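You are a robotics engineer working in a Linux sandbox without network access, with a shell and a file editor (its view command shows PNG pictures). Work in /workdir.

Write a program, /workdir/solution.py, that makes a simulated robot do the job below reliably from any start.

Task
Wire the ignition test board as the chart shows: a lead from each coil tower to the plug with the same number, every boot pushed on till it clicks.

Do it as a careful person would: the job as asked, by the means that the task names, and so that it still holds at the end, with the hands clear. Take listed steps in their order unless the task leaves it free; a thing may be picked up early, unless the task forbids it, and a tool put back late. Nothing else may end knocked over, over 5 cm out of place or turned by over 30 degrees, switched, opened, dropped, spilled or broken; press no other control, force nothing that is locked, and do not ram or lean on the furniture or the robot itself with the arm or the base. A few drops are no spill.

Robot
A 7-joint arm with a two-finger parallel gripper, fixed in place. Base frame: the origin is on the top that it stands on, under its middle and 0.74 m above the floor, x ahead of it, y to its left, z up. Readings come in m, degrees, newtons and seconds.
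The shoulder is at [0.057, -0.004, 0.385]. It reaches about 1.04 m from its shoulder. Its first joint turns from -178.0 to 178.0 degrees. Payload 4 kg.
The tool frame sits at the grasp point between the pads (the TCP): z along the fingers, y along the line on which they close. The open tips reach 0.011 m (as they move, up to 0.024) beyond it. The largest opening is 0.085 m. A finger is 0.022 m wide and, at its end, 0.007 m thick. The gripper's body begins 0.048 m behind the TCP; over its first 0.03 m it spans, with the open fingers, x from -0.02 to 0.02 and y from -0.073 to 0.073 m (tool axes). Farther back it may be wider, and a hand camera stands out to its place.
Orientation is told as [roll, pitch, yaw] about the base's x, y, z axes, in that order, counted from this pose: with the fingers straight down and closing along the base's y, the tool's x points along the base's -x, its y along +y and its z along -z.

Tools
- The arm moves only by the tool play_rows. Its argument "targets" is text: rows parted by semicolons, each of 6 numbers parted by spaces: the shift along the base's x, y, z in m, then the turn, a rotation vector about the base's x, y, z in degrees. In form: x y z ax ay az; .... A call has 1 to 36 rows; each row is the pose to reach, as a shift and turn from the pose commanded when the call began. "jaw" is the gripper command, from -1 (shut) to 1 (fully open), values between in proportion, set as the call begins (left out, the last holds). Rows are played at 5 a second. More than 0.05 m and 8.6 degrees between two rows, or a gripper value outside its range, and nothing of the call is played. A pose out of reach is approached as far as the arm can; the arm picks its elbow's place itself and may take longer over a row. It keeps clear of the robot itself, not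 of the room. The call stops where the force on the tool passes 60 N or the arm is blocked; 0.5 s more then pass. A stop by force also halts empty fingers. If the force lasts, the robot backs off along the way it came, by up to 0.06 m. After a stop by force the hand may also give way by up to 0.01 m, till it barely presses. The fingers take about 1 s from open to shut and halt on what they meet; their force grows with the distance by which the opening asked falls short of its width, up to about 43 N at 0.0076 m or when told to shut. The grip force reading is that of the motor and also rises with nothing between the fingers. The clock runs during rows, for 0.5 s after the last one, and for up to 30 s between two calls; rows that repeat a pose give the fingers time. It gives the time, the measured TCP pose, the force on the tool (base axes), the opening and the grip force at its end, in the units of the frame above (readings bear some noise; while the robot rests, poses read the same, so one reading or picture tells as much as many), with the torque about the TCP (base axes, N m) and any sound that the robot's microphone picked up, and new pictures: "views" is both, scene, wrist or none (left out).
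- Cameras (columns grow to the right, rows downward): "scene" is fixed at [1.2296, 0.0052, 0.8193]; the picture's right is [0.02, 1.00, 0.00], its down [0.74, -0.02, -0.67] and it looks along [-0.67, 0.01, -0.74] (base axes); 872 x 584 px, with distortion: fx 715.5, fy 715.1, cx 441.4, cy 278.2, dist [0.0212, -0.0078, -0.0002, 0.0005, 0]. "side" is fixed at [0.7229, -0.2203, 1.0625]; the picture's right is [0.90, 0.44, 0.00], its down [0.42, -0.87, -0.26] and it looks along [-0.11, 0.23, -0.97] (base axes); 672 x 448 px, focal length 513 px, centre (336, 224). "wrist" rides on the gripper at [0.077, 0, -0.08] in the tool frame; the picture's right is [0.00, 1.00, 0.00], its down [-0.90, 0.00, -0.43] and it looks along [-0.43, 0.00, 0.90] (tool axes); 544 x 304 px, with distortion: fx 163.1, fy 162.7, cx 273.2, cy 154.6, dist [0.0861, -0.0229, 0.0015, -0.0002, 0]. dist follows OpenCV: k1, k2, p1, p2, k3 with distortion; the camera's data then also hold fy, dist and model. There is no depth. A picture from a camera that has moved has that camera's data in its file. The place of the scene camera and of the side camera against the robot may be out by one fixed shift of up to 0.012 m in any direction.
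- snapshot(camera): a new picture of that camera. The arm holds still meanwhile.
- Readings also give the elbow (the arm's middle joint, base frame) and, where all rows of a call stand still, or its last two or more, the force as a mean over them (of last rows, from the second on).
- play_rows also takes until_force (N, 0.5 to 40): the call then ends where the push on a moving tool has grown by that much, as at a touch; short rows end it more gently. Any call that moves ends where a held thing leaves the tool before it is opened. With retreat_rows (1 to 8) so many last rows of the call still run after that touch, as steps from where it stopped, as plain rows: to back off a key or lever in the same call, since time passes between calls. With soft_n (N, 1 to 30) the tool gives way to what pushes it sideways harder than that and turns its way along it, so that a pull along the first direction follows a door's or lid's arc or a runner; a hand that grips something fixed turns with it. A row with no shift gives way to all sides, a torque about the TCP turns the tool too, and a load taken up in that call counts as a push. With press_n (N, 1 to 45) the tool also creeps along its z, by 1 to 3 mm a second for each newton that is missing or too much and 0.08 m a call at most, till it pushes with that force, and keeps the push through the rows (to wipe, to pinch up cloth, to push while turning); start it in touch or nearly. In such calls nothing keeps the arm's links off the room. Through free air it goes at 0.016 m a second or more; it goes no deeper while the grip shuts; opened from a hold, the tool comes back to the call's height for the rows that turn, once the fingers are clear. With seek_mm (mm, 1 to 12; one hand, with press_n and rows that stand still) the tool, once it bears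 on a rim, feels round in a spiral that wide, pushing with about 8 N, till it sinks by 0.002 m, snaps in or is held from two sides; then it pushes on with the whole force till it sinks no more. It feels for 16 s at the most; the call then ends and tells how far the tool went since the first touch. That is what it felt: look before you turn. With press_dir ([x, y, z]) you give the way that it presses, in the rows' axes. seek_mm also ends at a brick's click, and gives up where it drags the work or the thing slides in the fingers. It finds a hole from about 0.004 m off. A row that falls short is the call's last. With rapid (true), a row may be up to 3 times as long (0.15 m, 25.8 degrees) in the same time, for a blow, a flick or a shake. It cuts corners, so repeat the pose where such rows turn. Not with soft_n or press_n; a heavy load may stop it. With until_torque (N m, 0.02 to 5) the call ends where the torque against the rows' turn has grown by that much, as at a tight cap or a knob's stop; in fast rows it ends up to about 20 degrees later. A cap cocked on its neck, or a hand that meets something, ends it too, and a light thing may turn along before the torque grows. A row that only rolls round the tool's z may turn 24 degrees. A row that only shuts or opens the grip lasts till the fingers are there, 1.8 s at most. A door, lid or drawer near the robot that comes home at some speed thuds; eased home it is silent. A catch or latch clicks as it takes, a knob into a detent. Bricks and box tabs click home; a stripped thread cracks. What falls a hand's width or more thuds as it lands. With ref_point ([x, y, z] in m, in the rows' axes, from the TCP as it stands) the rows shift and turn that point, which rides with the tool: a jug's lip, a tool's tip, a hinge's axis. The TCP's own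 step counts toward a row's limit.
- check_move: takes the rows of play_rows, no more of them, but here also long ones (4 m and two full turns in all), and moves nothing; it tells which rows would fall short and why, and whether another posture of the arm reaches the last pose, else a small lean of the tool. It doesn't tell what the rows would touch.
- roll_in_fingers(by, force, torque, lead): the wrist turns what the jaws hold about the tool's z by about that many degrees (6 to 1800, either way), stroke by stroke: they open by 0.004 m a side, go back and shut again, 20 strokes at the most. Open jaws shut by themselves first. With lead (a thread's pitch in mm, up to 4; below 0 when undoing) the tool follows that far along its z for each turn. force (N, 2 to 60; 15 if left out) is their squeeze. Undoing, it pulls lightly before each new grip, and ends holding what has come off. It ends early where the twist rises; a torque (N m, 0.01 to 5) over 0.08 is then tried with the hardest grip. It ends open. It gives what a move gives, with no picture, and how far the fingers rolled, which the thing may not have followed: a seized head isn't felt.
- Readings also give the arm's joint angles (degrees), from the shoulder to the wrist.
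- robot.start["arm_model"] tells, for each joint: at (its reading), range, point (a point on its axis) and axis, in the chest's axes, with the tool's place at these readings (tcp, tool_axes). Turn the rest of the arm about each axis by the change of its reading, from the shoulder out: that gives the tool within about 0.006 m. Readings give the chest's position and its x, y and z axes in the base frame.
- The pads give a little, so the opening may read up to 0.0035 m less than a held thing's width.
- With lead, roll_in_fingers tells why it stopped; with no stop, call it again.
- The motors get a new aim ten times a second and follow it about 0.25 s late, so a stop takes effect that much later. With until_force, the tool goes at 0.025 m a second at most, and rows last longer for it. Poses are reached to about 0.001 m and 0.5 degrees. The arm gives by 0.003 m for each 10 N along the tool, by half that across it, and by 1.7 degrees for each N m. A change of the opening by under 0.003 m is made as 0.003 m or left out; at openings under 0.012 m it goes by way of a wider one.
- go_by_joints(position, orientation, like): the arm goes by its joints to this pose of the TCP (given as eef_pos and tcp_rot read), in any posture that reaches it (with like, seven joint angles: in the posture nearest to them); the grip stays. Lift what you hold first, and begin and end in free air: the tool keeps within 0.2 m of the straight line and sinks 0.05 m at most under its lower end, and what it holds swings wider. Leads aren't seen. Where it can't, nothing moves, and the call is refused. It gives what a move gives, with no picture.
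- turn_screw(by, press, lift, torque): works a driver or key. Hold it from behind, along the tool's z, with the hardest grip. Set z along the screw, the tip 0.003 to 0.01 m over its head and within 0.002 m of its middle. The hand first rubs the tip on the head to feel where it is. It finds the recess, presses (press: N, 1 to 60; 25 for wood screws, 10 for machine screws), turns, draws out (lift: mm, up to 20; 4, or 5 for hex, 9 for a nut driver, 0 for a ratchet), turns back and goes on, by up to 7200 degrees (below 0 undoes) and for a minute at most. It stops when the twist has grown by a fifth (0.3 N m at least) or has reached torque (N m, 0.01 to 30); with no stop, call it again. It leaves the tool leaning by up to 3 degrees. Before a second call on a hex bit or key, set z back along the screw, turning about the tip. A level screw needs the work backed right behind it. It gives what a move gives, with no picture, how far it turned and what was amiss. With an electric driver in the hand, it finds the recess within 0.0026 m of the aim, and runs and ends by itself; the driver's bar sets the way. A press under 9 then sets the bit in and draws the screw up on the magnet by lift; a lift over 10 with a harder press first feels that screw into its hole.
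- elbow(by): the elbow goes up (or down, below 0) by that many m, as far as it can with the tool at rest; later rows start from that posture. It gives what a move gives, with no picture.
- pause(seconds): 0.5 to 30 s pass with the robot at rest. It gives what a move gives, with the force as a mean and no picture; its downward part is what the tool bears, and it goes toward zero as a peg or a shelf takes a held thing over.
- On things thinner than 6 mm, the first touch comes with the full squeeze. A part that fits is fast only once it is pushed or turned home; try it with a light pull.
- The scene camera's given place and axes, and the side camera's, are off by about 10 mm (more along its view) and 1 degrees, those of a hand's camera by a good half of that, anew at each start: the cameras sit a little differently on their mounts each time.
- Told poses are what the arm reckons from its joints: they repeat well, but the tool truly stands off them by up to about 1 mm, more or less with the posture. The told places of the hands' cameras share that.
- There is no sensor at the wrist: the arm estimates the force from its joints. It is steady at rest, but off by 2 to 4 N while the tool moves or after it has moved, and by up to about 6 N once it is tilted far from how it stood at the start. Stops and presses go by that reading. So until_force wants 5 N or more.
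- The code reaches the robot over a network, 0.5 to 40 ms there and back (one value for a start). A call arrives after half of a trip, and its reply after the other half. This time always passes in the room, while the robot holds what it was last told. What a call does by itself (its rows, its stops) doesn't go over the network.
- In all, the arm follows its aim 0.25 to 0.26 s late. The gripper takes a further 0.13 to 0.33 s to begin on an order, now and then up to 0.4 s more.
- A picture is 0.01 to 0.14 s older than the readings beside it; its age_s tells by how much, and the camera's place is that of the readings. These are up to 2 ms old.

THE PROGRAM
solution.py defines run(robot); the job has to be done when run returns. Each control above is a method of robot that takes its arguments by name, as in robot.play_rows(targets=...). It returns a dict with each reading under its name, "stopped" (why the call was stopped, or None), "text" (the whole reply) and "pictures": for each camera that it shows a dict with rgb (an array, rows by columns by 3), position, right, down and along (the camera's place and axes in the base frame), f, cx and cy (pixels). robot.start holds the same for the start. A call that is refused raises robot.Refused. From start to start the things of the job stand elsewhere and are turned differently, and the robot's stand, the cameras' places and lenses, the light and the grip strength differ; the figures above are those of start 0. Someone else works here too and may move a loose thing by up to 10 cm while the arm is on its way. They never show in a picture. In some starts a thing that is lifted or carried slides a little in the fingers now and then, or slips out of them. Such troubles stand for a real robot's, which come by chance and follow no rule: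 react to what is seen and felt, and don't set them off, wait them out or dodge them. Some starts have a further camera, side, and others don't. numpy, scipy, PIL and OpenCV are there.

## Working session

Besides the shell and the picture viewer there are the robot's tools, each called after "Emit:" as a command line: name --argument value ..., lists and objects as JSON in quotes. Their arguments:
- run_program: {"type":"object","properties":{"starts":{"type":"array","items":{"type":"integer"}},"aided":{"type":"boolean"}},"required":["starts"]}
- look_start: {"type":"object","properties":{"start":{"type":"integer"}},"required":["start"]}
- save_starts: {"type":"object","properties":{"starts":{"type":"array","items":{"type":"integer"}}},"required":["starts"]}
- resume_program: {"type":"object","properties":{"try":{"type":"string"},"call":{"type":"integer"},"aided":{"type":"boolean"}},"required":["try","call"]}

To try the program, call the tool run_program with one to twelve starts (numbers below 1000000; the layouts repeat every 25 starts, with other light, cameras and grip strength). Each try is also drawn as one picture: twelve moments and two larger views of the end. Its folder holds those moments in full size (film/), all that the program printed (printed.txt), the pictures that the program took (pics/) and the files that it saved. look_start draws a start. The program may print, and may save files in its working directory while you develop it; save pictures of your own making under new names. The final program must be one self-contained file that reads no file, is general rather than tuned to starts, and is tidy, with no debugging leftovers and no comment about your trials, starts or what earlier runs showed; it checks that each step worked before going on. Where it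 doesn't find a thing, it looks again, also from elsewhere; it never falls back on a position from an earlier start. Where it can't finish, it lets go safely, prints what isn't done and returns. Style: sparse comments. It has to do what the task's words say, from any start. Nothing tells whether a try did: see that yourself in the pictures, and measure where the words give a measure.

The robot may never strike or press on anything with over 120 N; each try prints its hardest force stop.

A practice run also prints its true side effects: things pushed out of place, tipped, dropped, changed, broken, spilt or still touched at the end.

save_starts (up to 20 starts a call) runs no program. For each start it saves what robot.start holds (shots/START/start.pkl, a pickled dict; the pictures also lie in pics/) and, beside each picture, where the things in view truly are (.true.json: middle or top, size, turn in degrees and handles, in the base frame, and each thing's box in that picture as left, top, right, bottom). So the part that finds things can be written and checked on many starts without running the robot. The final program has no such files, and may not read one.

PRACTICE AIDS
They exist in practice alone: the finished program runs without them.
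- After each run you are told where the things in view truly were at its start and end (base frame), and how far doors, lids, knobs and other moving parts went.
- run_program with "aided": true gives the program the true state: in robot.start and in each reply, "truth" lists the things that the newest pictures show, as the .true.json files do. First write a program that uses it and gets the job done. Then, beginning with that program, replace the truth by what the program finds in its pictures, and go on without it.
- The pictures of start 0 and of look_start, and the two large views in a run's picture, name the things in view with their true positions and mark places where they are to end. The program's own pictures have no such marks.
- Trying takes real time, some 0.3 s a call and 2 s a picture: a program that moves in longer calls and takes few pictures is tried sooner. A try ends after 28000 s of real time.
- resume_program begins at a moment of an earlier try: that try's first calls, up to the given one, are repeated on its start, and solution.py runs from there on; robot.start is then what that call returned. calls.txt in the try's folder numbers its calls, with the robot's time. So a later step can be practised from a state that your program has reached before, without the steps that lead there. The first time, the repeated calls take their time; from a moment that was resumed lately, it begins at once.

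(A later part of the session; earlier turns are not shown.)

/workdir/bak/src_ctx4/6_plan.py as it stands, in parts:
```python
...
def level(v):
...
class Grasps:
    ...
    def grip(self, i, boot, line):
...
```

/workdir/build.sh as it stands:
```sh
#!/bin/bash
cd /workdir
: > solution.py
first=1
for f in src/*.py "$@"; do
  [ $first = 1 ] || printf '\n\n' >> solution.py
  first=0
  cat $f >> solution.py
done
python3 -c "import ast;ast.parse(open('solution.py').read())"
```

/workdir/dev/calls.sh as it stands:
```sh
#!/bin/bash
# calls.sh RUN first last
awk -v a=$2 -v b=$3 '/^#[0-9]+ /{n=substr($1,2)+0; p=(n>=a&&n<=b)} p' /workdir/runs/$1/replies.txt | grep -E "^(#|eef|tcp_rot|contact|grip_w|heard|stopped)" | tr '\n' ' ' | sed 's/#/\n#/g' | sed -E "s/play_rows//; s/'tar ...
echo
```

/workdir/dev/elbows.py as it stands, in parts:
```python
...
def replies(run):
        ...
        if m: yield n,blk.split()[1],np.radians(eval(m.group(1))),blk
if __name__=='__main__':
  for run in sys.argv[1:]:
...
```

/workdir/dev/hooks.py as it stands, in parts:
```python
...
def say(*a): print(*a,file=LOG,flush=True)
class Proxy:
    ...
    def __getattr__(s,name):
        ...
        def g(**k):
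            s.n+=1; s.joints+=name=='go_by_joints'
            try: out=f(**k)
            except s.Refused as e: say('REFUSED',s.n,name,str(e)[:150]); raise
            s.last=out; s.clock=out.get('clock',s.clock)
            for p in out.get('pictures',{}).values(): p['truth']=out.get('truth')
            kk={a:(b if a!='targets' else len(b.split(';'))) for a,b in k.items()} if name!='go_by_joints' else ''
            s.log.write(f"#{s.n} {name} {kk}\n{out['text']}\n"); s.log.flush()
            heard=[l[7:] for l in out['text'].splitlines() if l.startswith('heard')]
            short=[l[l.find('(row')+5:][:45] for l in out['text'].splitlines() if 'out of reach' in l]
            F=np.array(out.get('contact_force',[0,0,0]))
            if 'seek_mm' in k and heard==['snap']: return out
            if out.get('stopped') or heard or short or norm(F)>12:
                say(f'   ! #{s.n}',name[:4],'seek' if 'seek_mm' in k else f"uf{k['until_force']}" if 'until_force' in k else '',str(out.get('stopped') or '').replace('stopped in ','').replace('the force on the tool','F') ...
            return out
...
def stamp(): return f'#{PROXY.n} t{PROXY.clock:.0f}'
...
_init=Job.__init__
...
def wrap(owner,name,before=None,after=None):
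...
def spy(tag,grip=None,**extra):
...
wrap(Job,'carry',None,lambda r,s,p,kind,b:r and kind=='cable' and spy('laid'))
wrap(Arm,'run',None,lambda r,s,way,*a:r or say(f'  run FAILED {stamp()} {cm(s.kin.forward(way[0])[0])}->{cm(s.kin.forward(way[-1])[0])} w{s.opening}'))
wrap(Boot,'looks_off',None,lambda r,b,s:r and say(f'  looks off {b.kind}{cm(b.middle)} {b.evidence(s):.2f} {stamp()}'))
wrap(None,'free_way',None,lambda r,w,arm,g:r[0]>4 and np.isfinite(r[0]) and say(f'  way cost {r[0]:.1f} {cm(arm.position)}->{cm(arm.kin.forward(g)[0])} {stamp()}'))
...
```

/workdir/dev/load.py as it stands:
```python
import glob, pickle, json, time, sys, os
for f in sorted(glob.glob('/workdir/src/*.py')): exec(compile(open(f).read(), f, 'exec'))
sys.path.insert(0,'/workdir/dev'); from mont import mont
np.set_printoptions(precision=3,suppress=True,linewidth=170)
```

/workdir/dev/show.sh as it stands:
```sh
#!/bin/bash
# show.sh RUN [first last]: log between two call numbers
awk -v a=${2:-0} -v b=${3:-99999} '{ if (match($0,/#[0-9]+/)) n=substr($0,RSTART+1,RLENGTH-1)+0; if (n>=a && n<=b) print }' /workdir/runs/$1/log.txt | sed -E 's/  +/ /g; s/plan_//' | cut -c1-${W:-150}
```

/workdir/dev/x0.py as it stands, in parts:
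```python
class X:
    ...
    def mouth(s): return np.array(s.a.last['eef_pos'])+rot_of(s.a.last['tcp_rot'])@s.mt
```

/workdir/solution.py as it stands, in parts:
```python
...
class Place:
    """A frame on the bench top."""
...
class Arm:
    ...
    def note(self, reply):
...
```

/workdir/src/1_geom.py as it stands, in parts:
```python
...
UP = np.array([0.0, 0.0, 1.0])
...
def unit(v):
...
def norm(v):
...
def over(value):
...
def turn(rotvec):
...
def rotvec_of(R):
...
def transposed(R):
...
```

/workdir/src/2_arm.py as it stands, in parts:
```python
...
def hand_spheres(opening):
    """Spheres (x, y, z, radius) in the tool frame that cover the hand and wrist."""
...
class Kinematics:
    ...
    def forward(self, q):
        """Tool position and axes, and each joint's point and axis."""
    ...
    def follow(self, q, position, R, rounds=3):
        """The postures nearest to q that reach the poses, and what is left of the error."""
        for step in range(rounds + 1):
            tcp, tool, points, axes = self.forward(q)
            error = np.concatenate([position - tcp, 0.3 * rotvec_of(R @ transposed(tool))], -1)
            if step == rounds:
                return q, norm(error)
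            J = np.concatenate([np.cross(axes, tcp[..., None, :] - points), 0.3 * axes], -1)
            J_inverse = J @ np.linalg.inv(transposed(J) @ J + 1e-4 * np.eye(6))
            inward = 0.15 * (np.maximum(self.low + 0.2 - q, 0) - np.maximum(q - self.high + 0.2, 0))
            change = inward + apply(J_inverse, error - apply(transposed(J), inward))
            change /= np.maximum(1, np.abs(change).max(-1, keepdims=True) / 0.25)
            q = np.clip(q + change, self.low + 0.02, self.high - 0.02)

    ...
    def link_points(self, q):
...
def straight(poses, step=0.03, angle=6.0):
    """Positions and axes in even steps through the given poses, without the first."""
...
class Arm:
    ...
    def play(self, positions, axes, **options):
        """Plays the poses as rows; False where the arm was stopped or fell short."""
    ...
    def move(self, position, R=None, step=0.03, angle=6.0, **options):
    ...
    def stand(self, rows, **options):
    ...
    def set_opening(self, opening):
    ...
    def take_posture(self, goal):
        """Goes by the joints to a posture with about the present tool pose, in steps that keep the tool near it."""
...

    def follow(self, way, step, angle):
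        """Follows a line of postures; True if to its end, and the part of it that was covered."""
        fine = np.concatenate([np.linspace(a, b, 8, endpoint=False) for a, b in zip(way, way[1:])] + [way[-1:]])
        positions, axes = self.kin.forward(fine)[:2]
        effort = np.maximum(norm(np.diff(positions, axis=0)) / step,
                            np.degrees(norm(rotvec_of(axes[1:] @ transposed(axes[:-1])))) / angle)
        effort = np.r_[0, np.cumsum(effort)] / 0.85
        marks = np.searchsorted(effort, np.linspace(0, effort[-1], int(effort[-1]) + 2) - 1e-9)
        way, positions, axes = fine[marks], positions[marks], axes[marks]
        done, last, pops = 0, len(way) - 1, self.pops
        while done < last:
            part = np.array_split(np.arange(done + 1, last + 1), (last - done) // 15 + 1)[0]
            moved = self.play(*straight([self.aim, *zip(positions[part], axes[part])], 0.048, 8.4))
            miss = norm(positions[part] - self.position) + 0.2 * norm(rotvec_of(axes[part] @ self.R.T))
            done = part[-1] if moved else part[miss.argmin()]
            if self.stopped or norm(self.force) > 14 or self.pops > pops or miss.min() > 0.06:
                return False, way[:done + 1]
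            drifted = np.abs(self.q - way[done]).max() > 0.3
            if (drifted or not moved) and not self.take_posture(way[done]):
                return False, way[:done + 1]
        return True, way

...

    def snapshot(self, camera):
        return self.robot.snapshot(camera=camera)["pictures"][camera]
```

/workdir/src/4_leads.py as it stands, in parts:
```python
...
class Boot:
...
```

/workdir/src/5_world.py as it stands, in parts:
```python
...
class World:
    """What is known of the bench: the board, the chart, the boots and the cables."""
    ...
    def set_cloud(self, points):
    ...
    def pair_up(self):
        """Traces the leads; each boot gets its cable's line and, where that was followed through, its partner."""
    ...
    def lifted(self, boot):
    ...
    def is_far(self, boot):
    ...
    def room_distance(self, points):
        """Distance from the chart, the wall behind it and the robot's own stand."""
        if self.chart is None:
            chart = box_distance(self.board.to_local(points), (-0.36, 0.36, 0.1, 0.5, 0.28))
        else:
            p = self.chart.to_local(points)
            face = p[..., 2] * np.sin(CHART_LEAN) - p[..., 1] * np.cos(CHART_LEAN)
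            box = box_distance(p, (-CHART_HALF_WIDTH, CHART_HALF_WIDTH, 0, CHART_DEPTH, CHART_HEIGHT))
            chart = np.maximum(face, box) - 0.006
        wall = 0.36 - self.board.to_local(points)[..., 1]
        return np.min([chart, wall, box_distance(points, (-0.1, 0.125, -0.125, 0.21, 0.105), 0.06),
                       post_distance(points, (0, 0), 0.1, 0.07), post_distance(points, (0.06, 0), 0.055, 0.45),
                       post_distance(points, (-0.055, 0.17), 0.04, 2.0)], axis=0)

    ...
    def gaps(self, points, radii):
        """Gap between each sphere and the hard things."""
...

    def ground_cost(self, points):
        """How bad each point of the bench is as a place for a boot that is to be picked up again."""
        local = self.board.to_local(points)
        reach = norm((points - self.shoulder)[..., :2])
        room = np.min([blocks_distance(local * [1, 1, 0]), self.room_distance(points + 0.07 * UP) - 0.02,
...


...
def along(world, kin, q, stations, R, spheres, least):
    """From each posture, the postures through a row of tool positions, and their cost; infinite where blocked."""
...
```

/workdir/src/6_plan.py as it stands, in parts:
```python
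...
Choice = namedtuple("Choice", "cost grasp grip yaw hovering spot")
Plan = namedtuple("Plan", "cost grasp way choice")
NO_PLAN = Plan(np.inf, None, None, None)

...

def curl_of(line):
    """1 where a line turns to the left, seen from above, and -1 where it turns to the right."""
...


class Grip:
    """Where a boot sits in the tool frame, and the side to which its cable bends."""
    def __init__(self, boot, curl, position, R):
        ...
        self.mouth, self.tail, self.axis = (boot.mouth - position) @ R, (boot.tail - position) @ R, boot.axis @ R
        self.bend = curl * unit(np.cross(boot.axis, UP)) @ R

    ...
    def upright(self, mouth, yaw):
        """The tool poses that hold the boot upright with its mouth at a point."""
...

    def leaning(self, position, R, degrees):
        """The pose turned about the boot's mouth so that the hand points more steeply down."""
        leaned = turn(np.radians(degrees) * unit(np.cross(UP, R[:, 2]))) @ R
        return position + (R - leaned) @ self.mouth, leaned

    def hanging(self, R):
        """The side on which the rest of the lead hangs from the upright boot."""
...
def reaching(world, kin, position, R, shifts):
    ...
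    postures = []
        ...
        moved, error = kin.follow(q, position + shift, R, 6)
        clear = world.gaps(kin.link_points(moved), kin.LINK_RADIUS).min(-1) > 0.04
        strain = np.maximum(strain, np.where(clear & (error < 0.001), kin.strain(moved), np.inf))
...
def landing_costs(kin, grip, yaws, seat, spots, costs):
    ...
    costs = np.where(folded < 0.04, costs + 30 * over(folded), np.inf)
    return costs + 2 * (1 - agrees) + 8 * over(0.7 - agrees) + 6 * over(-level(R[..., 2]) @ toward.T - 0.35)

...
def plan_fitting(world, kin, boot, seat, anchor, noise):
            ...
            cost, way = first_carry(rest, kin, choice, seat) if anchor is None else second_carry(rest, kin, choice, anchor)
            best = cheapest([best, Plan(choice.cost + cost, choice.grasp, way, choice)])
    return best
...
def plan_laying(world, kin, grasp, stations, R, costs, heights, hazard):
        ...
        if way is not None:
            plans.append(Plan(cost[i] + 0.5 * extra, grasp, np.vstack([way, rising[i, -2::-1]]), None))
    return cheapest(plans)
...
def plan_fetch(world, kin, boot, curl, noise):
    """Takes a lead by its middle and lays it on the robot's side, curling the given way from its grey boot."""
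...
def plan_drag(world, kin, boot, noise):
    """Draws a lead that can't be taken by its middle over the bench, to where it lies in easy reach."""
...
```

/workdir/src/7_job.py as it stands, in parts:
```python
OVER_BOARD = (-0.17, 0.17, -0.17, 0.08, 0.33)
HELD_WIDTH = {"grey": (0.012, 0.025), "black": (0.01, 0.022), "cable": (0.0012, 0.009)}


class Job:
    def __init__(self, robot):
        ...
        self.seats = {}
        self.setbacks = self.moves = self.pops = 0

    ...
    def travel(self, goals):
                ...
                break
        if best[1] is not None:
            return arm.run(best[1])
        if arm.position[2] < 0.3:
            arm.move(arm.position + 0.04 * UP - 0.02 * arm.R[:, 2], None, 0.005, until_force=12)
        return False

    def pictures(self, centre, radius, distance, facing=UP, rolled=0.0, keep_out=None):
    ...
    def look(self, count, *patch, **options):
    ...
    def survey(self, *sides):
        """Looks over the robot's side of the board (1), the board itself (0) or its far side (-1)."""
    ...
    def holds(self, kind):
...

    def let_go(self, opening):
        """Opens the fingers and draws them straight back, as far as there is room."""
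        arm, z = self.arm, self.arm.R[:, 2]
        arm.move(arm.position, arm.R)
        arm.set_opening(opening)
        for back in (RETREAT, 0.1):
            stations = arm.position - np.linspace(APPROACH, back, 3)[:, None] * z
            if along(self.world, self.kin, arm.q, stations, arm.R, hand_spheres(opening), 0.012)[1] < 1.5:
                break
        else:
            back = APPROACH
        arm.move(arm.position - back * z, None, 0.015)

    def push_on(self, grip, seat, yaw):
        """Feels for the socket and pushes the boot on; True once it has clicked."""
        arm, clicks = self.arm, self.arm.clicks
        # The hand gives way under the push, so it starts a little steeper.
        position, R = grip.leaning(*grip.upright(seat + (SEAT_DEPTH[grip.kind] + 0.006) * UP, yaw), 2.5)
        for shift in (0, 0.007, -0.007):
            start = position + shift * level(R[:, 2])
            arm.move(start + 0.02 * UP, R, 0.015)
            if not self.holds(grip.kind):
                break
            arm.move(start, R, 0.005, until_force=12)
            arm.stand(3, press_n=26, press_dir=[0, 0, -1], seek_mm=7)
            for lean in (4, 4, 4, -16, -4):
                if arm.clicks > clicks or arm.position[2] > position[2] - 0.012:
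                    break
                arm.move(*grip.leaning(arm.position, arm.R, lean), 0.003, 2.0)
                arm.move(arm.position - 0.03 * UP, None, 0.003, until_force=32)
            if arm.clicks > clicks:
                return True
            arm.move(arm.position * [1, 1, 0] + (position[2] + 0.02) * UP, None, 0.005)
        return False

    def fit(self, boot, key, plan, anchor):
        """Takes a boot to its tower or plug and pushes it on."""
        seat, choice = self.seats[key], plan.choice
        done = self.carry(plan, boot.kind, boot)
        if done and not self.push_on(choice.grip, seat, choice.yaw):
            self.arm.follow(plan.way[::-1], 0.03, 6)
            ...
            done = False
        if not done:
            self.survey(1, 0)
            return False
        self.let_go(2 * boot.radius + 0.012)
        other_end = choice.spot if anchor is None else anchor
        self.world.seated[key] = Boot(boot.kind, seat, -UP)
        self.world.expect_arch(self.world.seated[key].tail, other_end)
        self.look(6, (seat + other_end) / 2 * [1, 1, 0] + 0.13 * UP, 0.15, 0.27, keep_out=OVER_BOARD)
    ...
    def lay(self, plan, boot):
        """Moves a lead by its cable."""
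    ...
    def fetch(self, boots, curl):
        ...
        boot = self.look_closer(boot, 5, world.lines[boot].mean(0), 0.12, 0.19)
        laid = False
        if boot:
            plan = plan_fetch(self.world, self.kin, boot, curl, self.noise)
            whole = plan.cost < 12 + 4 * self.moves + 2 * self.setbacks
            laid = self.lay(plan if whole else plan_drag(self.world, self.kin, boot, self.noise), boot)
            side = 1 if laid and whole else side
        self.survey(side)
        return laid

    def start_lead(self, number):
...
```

View /workdir/view/a.png

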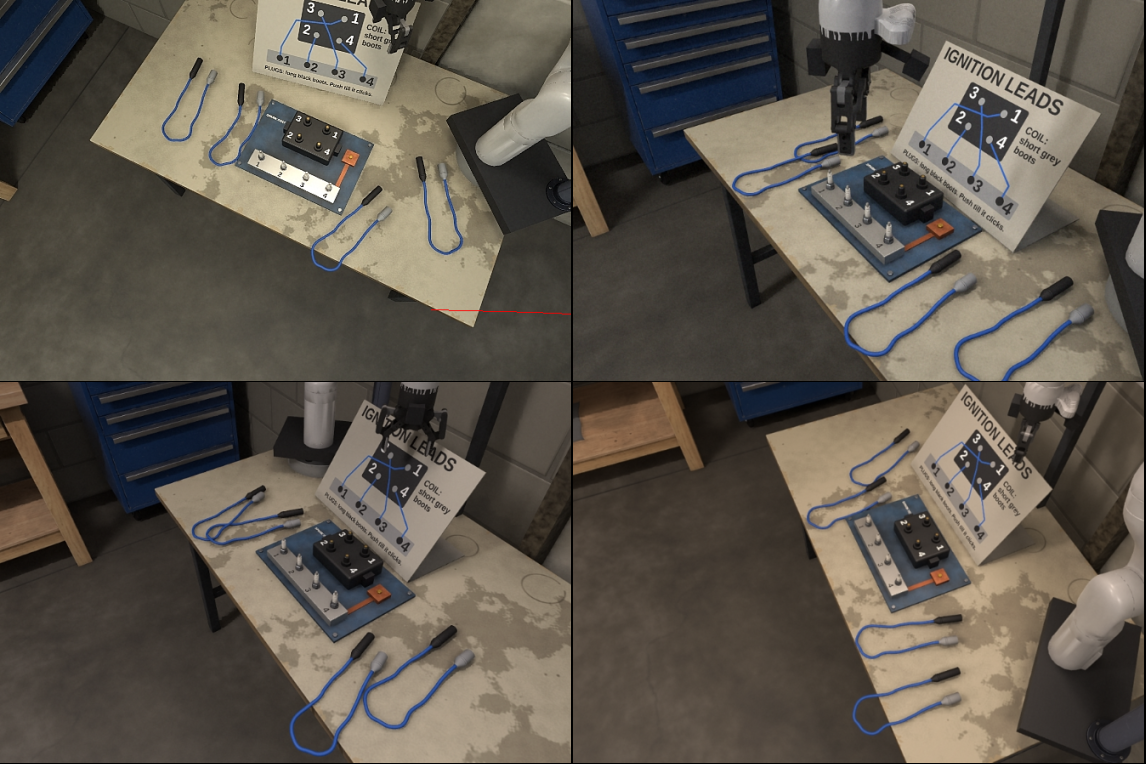

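```bash
cd /workdir && python3 - <<'E'
import re
def sub(f,a,b,n=1):
    s=open(f).read(); assert s.count(a)>=1,(f,a); assert n!=1 or s.count(a)==1,(f,a,s.count(a)); open(f,'w').write(s.replace(a,b))
f='src/2_arm.py'
sub(f,"inward = 0.15 * (np.maximum(self.low + 0.2 - q, 0) - np.maximum(q - self.high + 0.2, 0))","inward = 0.15 * (over(self.low + 0.35 - q) - over(q - self.high + 0.35))")
s=open(f).read()
a=s.index("    def follow(self, way, step, angle):"); b=s.index("    def snapshot(self")
s=s[:a]+'''    def astray(self, world, q, planned):
        """Whether the elbow has drifted far from its planned place, or toward something."""
        room, wanted = world.link_room(self.kin, np.array([q, planned]))
        return np.abs(q - planned).max() > 0.3 or room < min(wanted - 0.01, 0.05)

    def follow(self, world, way, step=0.03, angle=6.0, **options):
        """Follows a line of postures; True if to its end, and the part of it that was covered."""
        fine = np.concatenate([np.linspace(a, b, 8, endpoint=False) for a, b in zip(way, way[1:])] + [way[-1:]])
        positions, axes = self.kin.forward(fine)[:2]
        effort = np.maximum(norm(np.diff(positions, axis=0)) / step,
                            np.degrees(norm(rotvec_of(axes[1:] @ transposed(axes[:-1])))) / angle)
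        effort = np.r_[0, np.cumsum(effort)] / 0.85
        marks = np.searchsorted(effort, np.linspace(0, effort[-1], int(effort[-1]) + 2) - 1e-9)
        way, positions, axes = fine[marks], positions[marks], axes[marks]
        done, last, pops = 0, len(way) - 1, self.pops
        while done < last:
            part, q = [], self.q
            for i in np.array_split(np.arange(done + 1, last + 1), (last - done) // 15 + 1)[0]:
                part.append(i)
                q = self.kin.follow(q, positions[i], axes[i])[0]
                if self.astray(world, q, way[i]):
                    break
            moved = self.play(*straight([self.aim, *zip(positions[part], axes[part])], 0.048, 8.4), **options)
            miss = norm(positions[part] - self.position) + 0.2 * norm(rotvec_of(axes[part] @ self.R.T))
            done = part[-1] if moved else part[miss.argmin()]
            if self.stopped or norm(self.force) > 14 or self.pops > pops or miss.min() > 0.06:
                return False, way[:done + 1]
            if (not moved or self.astray(world, self.q, way[done])) and not self.take_posture(way[done]):
                if self.stopped or not moved or world.link_room(self.kin, self.q) < 0.015:
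                    return False, way[:done + 1]
        return True, way

    def run(self, world, way, step=0.03, angle=6.0, **options):
        """Follows a line of postures, and goes back to its beginning where it cannot get through."""
        through, covered = self.follow(world, way, step, angle, **options)
        if not through:
            self.follow(world, covered[::-1])
        return through

'''+s[b:]
open(f,'w').write(s)

f='src/5_world.py'
sub(f,"wall = 0.36 - self","wall = 0.34 - self")
sub(f,'"""Distance from the chart, the wall behind it and the robot\'s own stand."""','"""Distance from the chart, the uprights behind it and the robot\'s own stand."""')
sub(f,'''    def ground_cost(self''','''    def link_room(self, kin, q):
        return self.gaps(kin.link_points(q), kin.LINK_RADIUS).min(-1)

    def ground_cost(self''')

f='src/6_plan.py'
sub(f,"clear = world.gaps(kin.link_points(moved), kin.LINK_RADIUS).min(-1) > 0.04","clear = world.link_room(kin, moved) > 0.035")
sub(f,'''    def leaning(self, position, R, degrees):
        """The pose turned about the boot's mouth so that the hand points more steeply down."""
        leaned = turn(np.radians(degrees) * unit(np.cross(UP, R[:, 2]))) @ R
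        return position + (R - leaned) @ self.mouth, leaned

''','')
sub(f,'''def curl_of(line):''','''def steeper(position, R, degrees, pivot):
    """The tool pose turned about a point so that the fingers point more steeply down."""
    tilt = turn(np.radians(degrees) * unit(np.cross(UP, R[:, 2])))
    return pivot + tilt @ (position - pivot), tilt @ R


def curl_of(line):''')
sub(f,'''        self.bend = curl''','''        self.lever = self.mouth[0] / self.axis[0]
        self.bend = curl''')
sub(f,'''    return costs + 2 * (1 - agrees) + 8 * over(0.7 - agrees) + 6 * over(-level(R[..., 2]) @ toward.T - 0.35)''',
'''    behind = -level(R[..., 2]) @ toward.T
    return costs + 2 * (1 - agrees) + 8 * over(0.7 - agrees) + 8 * over(behind) + 12 * over(-0.85 - behind)''')
E
grep -n "leaning\|arm.run\|arm.follow\|self.follow" src/*.py dev/hooks.py dev/dry.py; cat dev/e9.py | head -40
```

```text
src/2_arm.py:234:        through, covered = self.follow(world, way, step, angle, **options)
src/2_arm.py:236:            self.follow(world, covered[::-1])
src/7_job.py:26:            return arm.run(best[1])
src/7_job.py:128:        if self.arm.run(plan.way, 0.03, 6) and self.holds(kind):
src/7_job.py:157:        position, R = grip.leaning(*grip.upright(seat + (SEAT_DEPTH[grip.kind] + 0.006) * UP, yaw), 2.5)
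src/7_job.py:168:                arm.move(*grip.leaning(arm.position, arm.R, lean), 0.003, 2.0)
src/7_job.py:180:            self.arm.follow(plan.way[::-1], 0.03, 6)
np.set_printoptions(precision=1,suppress=True,linewidth=200)
def run(robot):
    arm=Arm.__new__(Arm); arm.robot=robot; arm.clicks=arm.pops=0; arm.note(robot.start)
    def rep(tag):
        r=robot.play_rows(targets='0 0 0 0 0 0',views='wrist'); t=min([x for x in r['truth'] if 'boot' in x['name']],key=lambda x:norm(x['centre']-arm.position))
        print(tag,arm.position*1e3,'dip %.1f'%np.degrees(np.arcsin(-arm.R[2,2])),arm.force,'boot',np.array(t['centre'])*1e3,t['tilt'],t['yaw'],'CLICK' if arm.clicks else '')
    rep('start')
    arm.stand(3, press_n=26, press_dir=[0, 0, -1], seek_mm=7); rep('seek')
    for by in (-4,-4,-4):
        mouth=np.array([.025,0,.053]); m=arm.position+arm.R@mouth; R=turn(np.radians(by)*unit(np.cross(UP,arm.R[:,2])))@arm.R
        arm.move(m-R@mouth,R,0.003,2.0); rep(f'pitch {by}')
        arm.move(arm.position-.02*UP,None,.003,until_force=22); rep('push')
        if arm.clicks: break
```

```bash
cd /workdir && python3 - <<'E'
def sub(f,a,b,n=1):
    s=open(f).read(); assert s.count(a)>=1,(f,a); assert n!=1 or s.count(a)==1,(f,a,s.count(a)); open(f,'w').write(s.replace(a,b))
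f='src/7_job.py'
sub(f,'''"cable": (0.0012, 0.009)}
''','''"cable": (0.0012, 0.009)}
SAFE_TUG = 7.0
''')
sub(f,"self.setbacks = self.moves = self.pops = 0","self.setbacks = self.moves = self.pops = self.tug = 0")
sub(f,'''        if best[1] is not None:
            return arm.run(best[1])
''','''        if best[1] is not None:
            guard = {"until_force": min(self.tug, 40)} if self.tug else {}
            through = arm.run(self.world, best[1], 0.045, 8.0, **guard)
            self.tug *= 0 if through else 1.25
            return through
''')
sub(f,"self.arm.run(plan.way, 0.03, 6)","self.arm.run(self.world, plan.way)")
sub(f,"self.arm.follow(plan.way[::-1], 0.03, 6)","self.arm.follow(self.world, plan.way[::-1])")
s=open(f).read()
a=s.index("    def let_go(self"); b=s.index("    def fit(self")
s=s[:a]+'''    def let_go(self, opening):
        """Opens the fingers and draws them straight back, as far as there is room."""
        arm = self.arm
        arm.move(arm.position, arm.R)
        arm.set_opening(opening)
        start, R = arm.position, arm.R
        for back in (RETREAT, 0.1, APPROACH):
            stations = start - np.linspace(APPROACH, back, 3)[:, None] * R[:, 2]
            if along(self.world, self.kin, arm.q, stations, R, hand_spheres(opening), 0.012)[1] < 1.5:
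                break
        arm.move(stations[-1], R, 0.005, until_force=SAFE_TUG)
        if arm.stopped and not self.shed_cable(start, stations[-1]):
            arm.move(stations[-1], None, 0.005, until_force=3 * SAFE_TUG)
        self.tug = SAFE_TUG

    def shed_cable(self, start, goal):
        """Narrows and rolls the hand to free it of a cable that holds it back; True once it has got to its goal."""
        arm, R, narrow = self.arm, self.arm.R, 0.012
        for roll in np.radians([0, -45, 45, -85, 85]):
            slack = arm.position + 0.01 * R[:, 2]
            rolled = turn(np.linspace(0, roll, 4)[:, None] * R[:, 2]) @ R
            costs = along(self.world, self.kin, np.tile(arm.q, (4, 1)), [slack, goal], rolled, hand_spheres(narrow), 0.003)[1]
            if norm(slack - start) > 0.03 and np.isfinite(costs).all():
                arm.move(slack, None, 0.005)
                arm.set_opening(narrow)
                arm.move(slack, rolled[-1], 0.005, 4.0)
                if arm.move(goal, None, 0.005, until_force=SAFE_TUG):
                    return True
        return False

    def push_on(self, grip, seat, yaw):
        """Feels for the socket and pushes the boot on, righting it where it jams; True once it has clicked."""
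        arm, clicks, depth = self.arm, self.arm.clicks, SEAT_DEPTH[grip.kind]
        position, R = grip.upright(seat, yaw)
        held, forward, lean = seat + grip.lever * UP, level(R[:, 2]), 0.0
        for _ in range(2):
            # The hand gives way under the push, so it starts a little steeper.
            start, leaned = steeper(*steeper(position, R, lean, held), 2.5, seat)
            start = start + (depth + 0.006) * UP
            arm.move(start + 0.02 * UP, leaned, 0.015)
            if not self.holds(grip.kind):
                break
            arm.move(start, leaned, 0.005, until_force=12)
            arm.stand(3, press_n=26, press_dir=[0, 0, -1], seek_mm=7)
            # A boot that has turned in the fingers is on its socket, but not where it was reckoned to be.
            mouth = arm.position + arm.R @ grip.mouth
            lean = np.clip(-0.75 * np.degrees((mouth - seat) @ forward / grip.lever), -14, 14)
            entered = -0.004 < (mouth - seat)[2] < depth - 0.002
            for extra in (0, 5, -5) if entered else ():
                if arm.clicks == clicks:
                    home, leaned = steeper(*steeper(position, R, lean, held), extra, seat)
                    arm.move(home * [1, 1, 0] + arm.position[2] * UP, leaned, 0.002, 2.0)
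                    arm.move(home - 0.012 * UP, leaned, 0.003, until_force=25)
            if arm.clicks > clicks:
                return True
            arm.move(arm.position * [1, 1, 0] + (start[2] + 0.02) * UP, None, 0.005)
            if not entered:
                break
        return False

'''+s[b:]
open(f,'w').write(s)
sub(f,'''        if not done:
            self.survey(1, 0)
            return False
        self.let_go(2 * boot.radius + 0.012)
        other_end = choice.spot if anchor is None else anchor
        self.world.seated[key] = Boot(boot.kind, seat, -UP)
''','''        if not done:
            self.survey(1, 0)
            return False
        self.world.seated[key] = Boot(boot.kind, seat, -UP)
        self.let_go(2 * boot.radius + 0.012)
        other_end = choice.spot if anchor is None else anchor
''')
E
cat > /tmp/a.py <<'E'
exec(open('/workdir/dev/elbows.py').read().split("if __name__")[0])
D=[]
for run in ['017_start13','017_start10','015_start2','017_start8','015_start1','017_start11']:
    R=list(replies(run))
    for a,b in zip(R,R[1:]):
        if b[1]=='play_rows' and 'w' and 'grip_width: 0.08' in b[3]:
            f=lambda t:np.array(eval(re.search(r'contact_force: (\[.*?\])',t).group(1)))
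            D.append((norm(f(a[3])-f(b[3])),norm(f(b[3]))))
print(np.percentile(D,[50,90,97,99,100],axis=0))
E
python3 /tmp/a.py
```

```text
[[1.972 2.382]
 [3.386 4.23 ]
 [4.206 5.545]
 [4.795 6.45 ]
 [6.558 7.455]]
```

```bash
cd /workdir && python3 - <<'E'
def sub(f,a,b,n=1):
    s=open(f).read(); assert s.count(a)>=1,(f,a); assert n!=1 or s.count(a)==1,(f,a,s.count(a)); open(f,'w').write(s.replace(a,b))
f='src/6_plan.py'
sub(f,'''Plan = namedtuple("Plan", "cost grasp way choice")
NO_PLAN = Plan(np.inf, None, None, None)''','''Plan = namedtuple("Plan", "cost grasp way choice spot", defaults=[None] * 4)
NO_PLAN = Plan(np.inf)''')
sub(f,"Plan(choice.cost + cost, choice.grasp, way, choice)","Plan(choice.cost + cost, choice.grasp, way, choice, choice.spot)")
sub(f,'''            plans.append(Plan(cost[i] + 0.5 * extra, grasp, np.vstack([way, rising[i, -2::-1]]), None))''',
'''            spot = stations[:, best[i]].mean(0) * [1, 1, 0]
            plans.append(Plan(cost[i] + 0.5 * extra, grasp, np.vstack([way, rising[i, -2::-1]]), spot=spot))''')
f='src/7_job.py'
sub(f,'''        laid = False
        if boot:
            plan = plan_fetch(self.world, self.kin, boot, curl, self.noise)
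            whole = plan.cost < 12 + 4 * self.moves + 2 * self.setbacks
            laid = self.lay(plan if whole else plan_drag(self.world, self.kin, boot, self.noise), boot)
            side = 1 if laid and whole else side
        self.survey(side)
        return laid
''','''        plan = plan_fetch(self.world, self.kin, boot, curl, self.noise) if boot else NO_PLAN
        if plan.cost > 12 + 4 * self.moves + 2 * self.setbacks:
            dragged = boot is not None and self.lay(plan_drag(self.world, self.kin, boot, self.noise), boot)
            self.survey(side)
            return dragged
        if not self.lay(plan, boot):
            self.survey(side)
            return False
        self.look(6, plan.spot, 0.15, 0.26)
        if not any(b.kind == "grey" and norm(b.middle - plan.spot) < 0.25 for b in self.world.loose):
            self.survey(1)
        return True
''')
sub(f,"other_end = choice.spot if anchor is None else anchor","other_end = plan.spot if anchor is None else anchor")
f='dev/hooks.py'
sub(f,"lambda r,s,way,*a:r or say(f'  run FAILED","lambda r,s,w,way,*a:r or say(f'  run FAILED")
sub(f,"wrap(Boot,'looks_off'","wrap(Job,'shed_cable',lambda s,*a:(say(f'  SNAG {stamp()}'),spy('snag')),lambda r,s,*a:say(f'  shed {r} {stamp()}'))\nwrap(Boot,'looks_off'")
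sub(f,"short=[l[l.find","heard+=[l for l in out['text'].splitlines() if 'leant' in l]\n            short=[l[l.find")
E
cat dev/dry.py | head -40; grep -n "looks_off" -A8 src/7_job.py | head -14
```

```text
exec(open('/workdir/dev/data6.py').read())
def ulead(w,bend,way,curl,gleg,bleg):
    T=curl*np.cross(UP,way); r=.035; gl=gleg-.048+.025-.055; bl=bleg-.075+.025-.055; c=bend-r*way
    a=np.linspace(0,np.pi,30)[:,None]
    pts=np.vstack([c-r*T-np.arange(gl,0,-.003)[:,None]*way,c-r*T*np.cos(a)+r*way*np.sin(a),c+r*T-np.arange(0,bl,.003)[:,None]*way])*[1,1,0]+.004*UP
    w.loose+= [Boot('grey',pts[0]-.048*way+.007*UP,-way),Boot('black',pts[-1]-.075*way+.005*UP,-way)]
    w.set_cloud(np.vstack([w.cloud,pts])); w.pair_up()
def bez(a,da,b,db):
    e=level(b-a)
    for L in np.arange(.05,.5,.005):
        t=np.linspace(0,1,200)[:,None]; p=(1-t)**3*a+3*t*(1-t)**2*(a+L*unit(da-.12*e))+3*t*t*(1-t)*(b+L*unit(db+.6*(db[2]<.9)*UP+.12*e))+t**3*b
        if norm(np.diff(p,axis=0)).sum()>CABLE_LENGTH: return p
def dry(run,order=None,verbose=True):
    L=pickle.load(open(f'/workdir/runs/{run}/look02.pkl','rb')); w=world_from(L['after']); w.pair_up(); w.drop_ghosts(); seats=L['seats']
    kin=Kinematics(pickle.load(open(f'/workdir/runs/{run}/start.pkl','rb'))); noise=lambda:0
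    cm=lambda p:np.round(w.board.to_local(p)*100).astype(int); ang=lambda v:int(np.degrees(np.arctan2(*(v@w.board.R)[1::-1])))
    order=order or sorted(DIGITS,key=lambda n:seats['black',n]@w.near); print('==',run,cm(w.shoulder),order,len(w.loose)); total=0
    for n in order:
        seat=seats['grey',n]
        for attempt in range(4):
            t=time.time(); ideal,curl=best_curl(w,kin,seat); near=[b for b in w.loose if not w.is_far(b)]
            opts=[(c.cost+3*w.covered(b),b) for b in near if b.kind=='grey' for c in fitting_choices(w,kin,b,seat,None,noise)[:1]]
            cost,boot=cheapest(opts,(np.inf,None)); line=f' {n} ideal {ideal:.1f}/{curl} rough {[round(float(o[0]),1) for o in opts]}'
            if cost<ideal+5+3*(len(near)>2)+3*attempt: break
            pool=near or w.loose
            if not pool: print('none left'); return
            b=min(pool,key=lambda b:3*w.covered(b)+3*(b not in w.partner)+(b.kind=='black')+3*norm(b.middle-w.board.origin))
            p=plan_fetch(w,kin,b,curl,noise)
            if p is NO_PLAN:
                p=plan_drag(w,kin,b,noise); print(line,'NO FETCH',cm(b.middle),'drag',p.cost,p.grasp and (cm(p.grasp.position),cm(kin.forward(p.way[-1])[0])))
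                w=w.lifted(b); w.loose=[x for x in w.loose if norm(x.middle-b.middle)>.1]; ulead(w,w.board.to_base([0,-.2,0])-.27*w.near,-w.back,-1,.257,.284); continue
            P,R=kin.forward(p.way)[:2]; way=level(P[-1]-P[-5]); hang=norm((P[-1]-P[-5])[:2])/1.03
            print(line,f'fetch {p.cost:.1f} from',cm(p.grasp.position),'z',(p.grasp.R[:,2]@w.board.R).round(1),'mid',cm(P[24]),'to',cm(P[-1]),ang(way),(R[-1][:,2]@w.board.R).round(1),f'{time.time()-t:.0f}s')
            w=w.lifted(b); ulead(w,P[-1],way,curl,.257,.284)
        p=plan_fitting(w,kin,boot,seat,None,noise)
        if p is NO_PLAN: print(line,'NO PLAN'); return
        c=p.choice; R=c.grip.upright(seat,c.yaw)[1]; out=level(c.spot-seat)
        line+=f' plan {p.cost:.1f} ({c.cost:.1f}) h {ang(-R[:,2])} dip {np.degrees(np.arcsin(-R[2,2])):.0f} s {ang(c.grip.hanging(R))} spot {ang(out)} {cm(c.spot)[:2]} {time.time()-t:.0f}s'; total+=p.cost
        w=w.lifted(boot); g=w.seated['grey',n]=Boot('grey',seat,-UP); ax=unit(out-.7*UP); b=Boot('black',c.spot-.03*out+.008*UP,ax); w.loose.append(b); base=w.cloud
        w.set_cloud(np.vstack([base,bez(g.tail,UP,b.tail,-ax)])); w.pair_up(); t=time.time()
56:            if boot.looks_off(sights) and boot.looks_off(self.sights(5, boot.middle, 0.03, 0.2)):
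57-                del seated[key]
58-        self.world.update(sights)
59-
60-    def survey(self, *sides):
61-        """Looks over the robot's side of the board (1), the board itself (0) or its far side (-1)."""
62-        board, near = self.world.board, self.world.near
63-        for side in sides:
64-            if side:
```

```bash
cd /workdir && cat > dev/e10.py <<'E'
import glob
def run(robot):
    global JOB,PROXY
    p0=np.array(robot.start['eef_pos']); best=None
    for f in glob.glob('/workdir/runs/01[57]*/spy*.pkl'):
        r=pickle.load(open(f,'rb'))
        if r['tag']=='hover' and 'grip' in r and (best is None or norm(r['p']-p0)<best[0]): best=norm(r['p']-p0),f,r
    _,f,r=best; d=f.rsplit('/',1)[0]; print(f,best[0])
    L=[pickle.load(open(x,'rb')) for x in sorted(glob.glob(d+'/look*.pkl'))]; L=[x for x in L if x['call']<r['call']][-1]
    now=robot.start; job=JOB=Job.__new__(Job); job.world=None; PROXY=Proxy(robot); PROXY.start=pickle.load(open(d+'/start.pkl','rb')); _init(job,PROXY); job.arm.note(now)
    a=L['after']; w=World(Place(*a['board']),job.kin.shoulder); w.chart=Place(*a['chart']); w.loose=[Boot(*b) for b in a['loose']]; w.seated={k:Boot(*b) for k,b in a['seated'].items()}; w.set_cloud(a['cloud']); w.pair_up()
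    job.world=w; job.error=L['error']; job.seats=L['seats']
    g=Grip.__new__(Grip); g.kind,g.mouth,g.axis,g.bend=r['grip']; g.lever=g.mouth[0]/g.axis[0]
    m=r['p']+r['R']@g.mouth; key=min(job.seats,key=lambda k:norm((job.seats[k]-m)[:2])); seat=job.seats[key]
    yaw=min(np.radians(np.arange(0,360,12)),key=lambda y:norm(rotvec_of(g.upright(seat,y)[1]@r['R'].T)))
    job.world=w.lifted(min([b for b in w.loose if b.kind==g.kind],key=lambda b:b.middle@-w.near*0+(w.partner.get(b) not in w.seated.values())+w.is_far(b)))
    ok=job.push_on(g,seat,yaw); print(key,'lever',g.lever,'pushed',ok)
    if ok:
        job.world.seated[key]=Boot(g.kind,seat,-UP); job.let_go(2*BOOT_RADIUS[g.kind]+.012); job.survey(0)
    print(open('log.txt').read()[:1500])
E
./build.sh dev/hooks.py >/dev/null; cat dev/e10.py >> solution.py; for r in 017_start8:154 017_start6:153 017_start4:466 017_start11:839; do echo $r; W=100 dev/show.sh ${r%:*} $((${r#*:}-5)) $((${r#*:}+1)) | grep -E 'spy|!'; awk -v n=${r#*:} '/^#/{k=substr($1,2)+0} k<n && /^#[0-9]+ /{c++} END{print c}' runs/${r%:*}/replies.txt;  done; W=135 dev/show.sh 017_start7 480 580
```

```text
017_start8:154
 spy #151 in hand 1 -1 0 tilt 21
 ! #154 play seek row 3: it sank and bears again, or is held from [-2 -4 10] [ 2 -2 2] 0.0213
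153
017_start6:153
 spy #150 in hand 5 -1 -0 tilt 4
 ! #153 play seek row 3: it sank and bears again, or is held from [-10 -12 12] [-3 3 3] 0.0181
151
017_start4:466
 spy #463 in hand 0 1 2 tilt 17
 ! #466 play seek row 3: it sank and bears again, or is held from [3 3 11] [2 1 3] 0.0223
465
017_start11:839
 spy #836 in hand 2 -0 2 tilt 12
 ! #839 play seek row 3: it sank and bears again, or is held from [4 4 10] [ 2 -2 -2] 0.0223
837
 spy #480 in hand 2 -0 2 tilt 4
 L21 #506 t878 n6: 
FINISH black 4 #506 t878 sb0 mv0
 L22 #522 t901 n6: 
 L23 #536 t922 n6: 
 L24 #554 t955 n6: b[17 2 4]11S
FINISH black 4 #554 t955 sb1 mv0
 L25 #564 t971 n4: b[17 2 4]11S
 fitting b[17 2 4] 0.4 at [18 1 4] (0.2) h-45 dip45 mid[18 -12 19]
 spy #575 in hand 3 0 0 tilt 0
```

```bash
cd /workdir && grep -H REFUSED runs/017*/log.txt | cut -c1-60
```

```text
runs/017_start10/log.txt:REFUSED 386 go_by_joints it found n
runs/017_start11/log.txt:REFUSED 487 go_by_joints it found n
runs/017_start6/log.txt:REFUSED 74 go_by_joints it found no 
runs/017_start8/log.txt:REFUSED 356 go_by_joints it found no
```

Emit:
resume_program --try "017_start8" --call 151 --aided true

```text
start 8: the program ran to its end; ended at 293 s after 20 calls; force stops 0; side effects: none; picture: runs/022_start8/film.png
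truly, at the start (base frame, m): ignition lead middle [0.739, -0.354, 0.005]; long plug boot middle [0.661, -0.483, 0.009], turned 137.0 degrees; short coil boot middle [0.626, -0.432, 0.011], turned 137.0 degrees; ignition lead middle [0.679, -0.229, 0.005]; long plug boot middle [0.618, -0.367, 0.009], turned 145.0 degrees; short coil boot middle [0.577, -0.322, 0.011], turned 145.0 degrees; ignition lead middle [0.321, 0.107, 0.005]; long plug boot middle [0.219, -0.004, 0.009], turned 126.0 degrees; short coil boot middle [0.195, 0.052, 0.011], turned 126.0 degrees; ignition lead middle [0.272, 0.216, 0.005]; long plug boot middle [0.175, 0.1, 0.009], turned 129.0 degrees; short coil boot middle [0.148, 0.156, 0.011], turned 129.0 degrees; wiring chart middle [0.315, -0.356, 0.133], turned 151.0 degrees
truly, at the end (base frame, m): ignition lead middle [0.739, -0.354, 0.005]; long plug boot middle [0.661, -0.483, 0.009], turned 137.0 degrees; short coil boot middle [0.626, -0.432, 0.011], turned 137.0 degrees; ignition lead middle [0.679, -0.229, 0.005]; long plug boot middle [0.618, -0.367, 0.009], turned 145.0 degrees; short coil boot middle [0.577, -0.322, 0.011], turned 145.0 degrees; ignition lead middle [0.471, -0.154, 0.213]; long plug boot middle [0.578, -0.137, 0.084], turned -71.0 degrees; short coil boot middle [0.379, -0.145, 0.084], turned -99.0 degrees; ignition lead middle [0.394, -0.188, 0.192]; long plug boot middle [0.295, -0.188, 0.037], turned 20.0 degrees; short coil boot middle [0.461, -0.147, 0.084], turned 3.0 degrees; wiring chart middle [0.315, -0.356, 0.133], turned 151.0 degrees
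/workdir/runs/017_start8/spy0151.pkl 0.0003162277660168031
('grey', 2) lever 0.02099999999999999 pushed True
   spy #1 in hand 1 -0 -0 tilt 21
 L1 #20 t293 n6: b[-30 1 1]11 g[-23 1 1]8
```

Emit:
resume_program --try "017_start4" --call 463 --aided true

```text
start 4: the program ran to its end; ended at 780 s after 3 calls; force stops 0; side effects: none; picture: runs/023_start4/film.png
truly, at the start (base frame, m): ignition lead middle [0.329, -0.307, 0.005]; long plug boot middle [0.214, -0.209, 0.009], turned 38.0 degrees; short coil boot middle [0.269, -0.183, 0.011], turned 38.0 degrees; ignition lead middle [0.445, -0.223, 0.005]; long plug boot middle [0.323, -0.133, 0.009], turned 42.0 degrees; short coil boot middle [0.377, -0.103, 0.011], turned 42.0 degrees; ignition lead middle [0.804, 0.274, 0.005]; long plug boot middle [0.655, 0.299, 0.009], turned 69.0 degrees; short coil boot middle [0.689, 0.35, 0.011], turned 69.0 degrees; ignition lead middle [0.688, 0.37, 0.01]; long plug boot middle [0.602, 0.487, 0.009], turned 22.0 degrees; short coil boot middle [0.663, 0.497, 0.011], turned 23.0 degrees; wiring chart middle [0.28, 0.247, 0.133], turned 53.0 degrees
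truly, at the end (base frame, m): ignition lead middle [0.539, 0.128, 0.214]; long plug boot middle [0.599, 0.087, 0.084], turned 137.0 degrees; short coil boot middle [0.449, 0.145, 0.084], turned 12.0 degrees; ignition lead middle [0.6, 0.146, 0.217]; long plug boot middle [0.649, 0.136, 0.084], turned 127.0 degrees; short coil boot middle [0.532, 0.147, 0.084], turned 12.0 degrees; ignition lead middle [0.365, -0.145, 0.005]; long plug boot middle [0.261, -0.242, 0.009], turned 118.0 degrees; short coil boot middle [0.233, -0.201, 0.011], turned 124.0 degrees; ignition lead middle [0.524, 0.093, 0.21]; long plug boot middle [0.549, 0.038, 0.084], turned 29.0 degrees; short coil boot middle [0.489, 0.105, 0.084], turned 35.0 degrees; wiring chart middle [0.28, 0.247, 0.133], turned 53.0 degrees
/workdir/runs/017_start4/spy0463.pkl 0.0005196152422706593
('grey', 1) lever 0.020999999999999994 pushed False
   spy #1 in hand 50 21 54 tilt 0
  push FAILED #2 t779
   spy #3 in hand 42 21 55 tilt 0
```

Emit:
resume_program --try "017_start7" --call 480 --aided true

```text
start 7: the program ran to its end; ended at 900 s after 32 calls; force stops 0; side effects: none; picture: runs/024_start7/film.png
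truly, at the start (base frame, m): ignition lead middle [0.742, -0.45, 0.005]; long plug boot middle [0.679, -0.588, 0.009], turned 144.0 degrees; short coil boot middle [0.639, -0.541, 0.011], turned 144.0 degrees; ignition lead middle [0.7, -0.319, 0.005]; long plug boot middle [0.612, -0.442, 0.009], turned 133.0 degrees; short coil boot middle [0.581, -0.388, 0.011], turned 133.0 degrees; ignition lead middle [0.393, 0.03, 0.005]; long plug boot middle [0.323, -0.107, 0.009], turned 142.0 degrees; short coil boot middle [0.288, -0.055, 0.011], turned 142.0 degrees; ignition lead middle [0.39, 0.174, 0.005]; long plug boot middle [0.275, 0.081, 0.009], turned 116.0 degrees; short coil boot middle [0.262, 0.124, 0.011], turned 123.0 degrees; wiring chart middle [0.258, -0.342, 0.133], turned 128.0 degrees
truly, at the end (base frame, m): ignition lead middle [0.531, -0.191, 0.221]; long plug boot middle [0.549, -0.109, 0.084], turned -139.0 degrees; short coil boot middle [0.492, -0.258, 0.084], turned -26.0 degrees; ignition lead middle [0.434, -0.105, 0.158]; long plug boot middle [0.385, -0.199, 0.028], turned -41.0 degrees; short coil boot middle [0.49, -0.175, 0.084], turned -30.0 degrees; ignition lead middle [0.542, -0.267, 0.184]; long plug boot middle [0.648, -0.207, 0.084], turned -35.0 degrees; short coil boot middle [0.449, -0.217, 0.086], turned -77.0 degrees; ignition lead middle [0.546, -0.184, 0.219]; long plug boot middle [0.599, -0.158, 0.084], turned -85.0 degrees; short coil boot middle [0.532, -0.218, 0.084], turned -25.0 degrees; wiring chart middle [0.258, -0.342, 0.133], turned 128.0 degrees
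/workdir/runs/017_start7/spy0480.pkl 0.0006708203932499458
('grey', 4) lever 0.021 pushed True
   spy #1 in hand 3 -0 3 tilt 4
  looks off grey[-3 3 8] 0.28 #22 t887
 L1 #32 t900 n6:
```

```bash
cd /workdir && dev/calls.sh 024_start7 1 14 | cut -c1-170; cat > /tmp/a.py <<'E'
exec(open('/workdir/dev/data6.py').read())
r=pickle.load(open('/workdir/runs/024_start7/spy0001.pkl','rb'))
print([(np.round(x['centre'],3).tolist(),x['tilt']) for x in r['truth'] if 'short' in x['name']])
E
python3 /tmp/a.py; dev/calls.sh 017_start7 483 490 | cut -c1-170; cat dev/track.py
```

```text
#1  {1,'views': 'both'} [0.4788,-0.1836,0.1471] [0.2,-38.0,41.8] F[2.1,-0.8,-0.5] w0.0144 
#2  {1} [0.4811,-0.1824,0.1415] [0.1,-35.5,42.0] F[0.6,1.2,0.2] w0.0144 
#3  {5,uf12} [0.4797,-0.1817,0.1202] [0.2,-35.6,41.9] F[2.0,0.7,1.6] w0.0213 
#4  {3,seek} [0.4791,-0.1845,0.1] [0.3,-37.1,41.3] F[-0.2,1.1,1.1] w0.0213 heard: snap stopped in row 3: it sank and bears again,o
#5  {1} [0.4791,-0.1846,0.1] [0.4,-37.1,41.3] F[-0.1,1.0,1.1] w0.0213 
#6  {6,'jaw': -0.22352941176470587} [0.4789,-0.1845,0.1003] [0.4,-37.2,41.2] F[2.6,1.4,-0.2] w0.0333 
#7  {29,uf7.0} [0.4164,-0.2416,0.2112] [0.5,-37.3,41.2] F[3.0,-0.9,-0.6] w0.0333 
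#8  {6,uf7.0} [0.4691,-0.2311,0.3459] [1.4,-6.1,39.0] F[1.1,-0.3,-1.8] w0.0333 
#9  {6,'jaw': 1.0} [0.4694,-0.2311,0.3462] [1.6,-5.8,39.0] F[1.3,-0.9,-1.6] w0.0852 
#10 snapshot {'camera': 'wrist'} 
#11  {12} [0.6129,0.0205,0.2687] [-9.0,42.6,77.4] F[0.2,-0.2,-3.9] w0.0852 
#12 go_by_joints  [0.6128,0.0202,0.2689] [-8.9,42.6,77.3] F[-0.2,-2.7,-4.2] w0.0852 
#13 snapshot {'camera': 'wrist'} 
#14  {5} [0.6272,-0.1103,0.3468] [-1.7,23.3,83.7] F[-0.6,-0.9,-3.2] w0.0852 

[([0.492, -0.258, 0.084], 1), ([0.49, -0.174, 0.132], 4), ([0.449, -0.216, 0.086], 2), ([0.532, -0.218, 0.084], 0)]

#483  {3,seek} [0.4783,-0.185,0.1002] [-0.4,-35.9,42.8] F[1.8,-0.8,1.6] w0.0213 heard: snap stopped in row 3: it sank and bears ag
#484  {1} [0.4783,-0.185,0.1002] [-0.4,-35.9,42.8] F[1.7,-0.8,1.7] w0.0213 
#485  {6,'jaw': -0.22352941176470587} [0.4783,-0.1848,0.1003] [-0.5,-35.8,42.8] F[1.3,0.7,1.0] w0.0333 
#486  {10} [0.4173,-0.2401,0.2138] [-0.5,-35.9,42.8] F[0.2,-0.7,0.1] w0.0333 
#487  {7} [0.4085,-0.1009,0.3822] [21.6,-9.6,26.4] F[2.5,-1.6,-1.0] w0.0333 
#488 go_by_joints  [0.4096,-0.1009,0.3818] [21.7,-9.7,26.5] F[0.9,0.8,-0.2] w0.0333 
#489  {6,'jaw': 1.0} [0.4095,-0.1009,0.3816] [21.8,-9.7,26.5] F[0.9,0.8,-0.2] w0.0852 
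#490 snapshot {'camera': 'wrist'} 

exec(open('/workdir/dev/data6.py').read())
# chart pose and heights of seated boots over time
for run in sys.argv[1:]:
    recs=[]
    for f in glob.glob(f'/workdir/runs/{run}/look*.pkl'):
        L=pickle.load(open(f,'rb')); b=Place(*L['after']['board'])
        for k,p in enumerate(L['pics']): recs.append((L['call']-.01*(len(L['pics'])-k),p.get('truth') or []))
    for f in glob.glob(f'/workdir/runs/{run}/spy*.pkl'):
        r=pickle.load(open(f,'rb')); recs.append((r['call'],r['truth'] or []))
    last={}; out=[]
    for c,T in sorted(recs,key=lambda r:r[0]):
        for x in T:
            p=b.to_local(x['centre'])
            if 'chart' in x['name']:
                v=(tuple(np.round(p[:2]*1e3).astype(int).tolist()),x['yaw'])
                if last.get('c')!=v: out.append(f'#{c:.0f} chart {v}')
                last['c']=v
            elif 'boot' in x['name'] and .07<p[2]<.1:
                S=np.vstack([TOWERS,PLUGS]); i=norm((S-p)[:,:2]).argmin()
                if norm((S[i]-p)[:2])<.008:
                    v=(round(p[2]*1e3),x['tilt'])
                    if (v[0]!=84 or v[1]>2 or i in last) and (i not in last or last[i][0]!=v[0] or abs(last[i][1]-v[1])>1): out.append(f'#{c:.0f} s{i} {v}'); last[i]=v
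    print(run,'; '.join(out))
```

```bash
cd /workdir && W=135 dev/show.sh 017_start7 380 440 | head -8; dev/calls.sh 017_start7 388 393 | cut -c1-150
```

```text
 spy #385 in hand -0 -0 0 tilt 3
 ! #391 play [-6 8 16] [ 10 30 -12] 0.0309
 L17 #406 t701 n6: b[18 9 1]10 g[13 5 3]8
FINISH black 3 #406 t701 sb0 mv0
 L18 #419 t720 n6: b[20 -5 3]11S b[18 9 1]10P g[13 5 3]8P
 fitting b[20 -5 3] 0.4 at [19 -6 4] (0.3) h-57 dip35 mid[12 -10 17]
 spy #432 in hand -1 0 -0 tilt 2

#388  {3,seek} [0.4886,-0.273,0.0963] [0.4,-43.8,78.1] F[1.8,3.2,2.8] w0.0216 heard: snap stopped in row 3: it sank and bears agai
#389  {1} [0.4886,-0.2729,0.0963] [0.4,-43.7,78.1] F[2.7,2.8,1.7] w0.0216 
#390  {6,'jaw': -0.22352941176470587} [0.4888,-0.273,0.0967] [0.5,-43.7,78.0] F[3.4,0.2,2.6] w0.0324 
#391  {7} [0.4805,-0.3175,0.156] [2.7,-44.7,78.3] F[9.6,30.5,-11.6] w0.0309 
#392  {5} [0.3816,-0.3027,0.278] [12.9,-31.0,84.4] F[2.5,1.2,-7.3] w0.0324 
#393  {6,'jaw': 1.0} [0.3807,-0.3021,0.2768] [13.0,-31.1,84.2] F[0.8,-0.1,-0.3] w0.0852 
```

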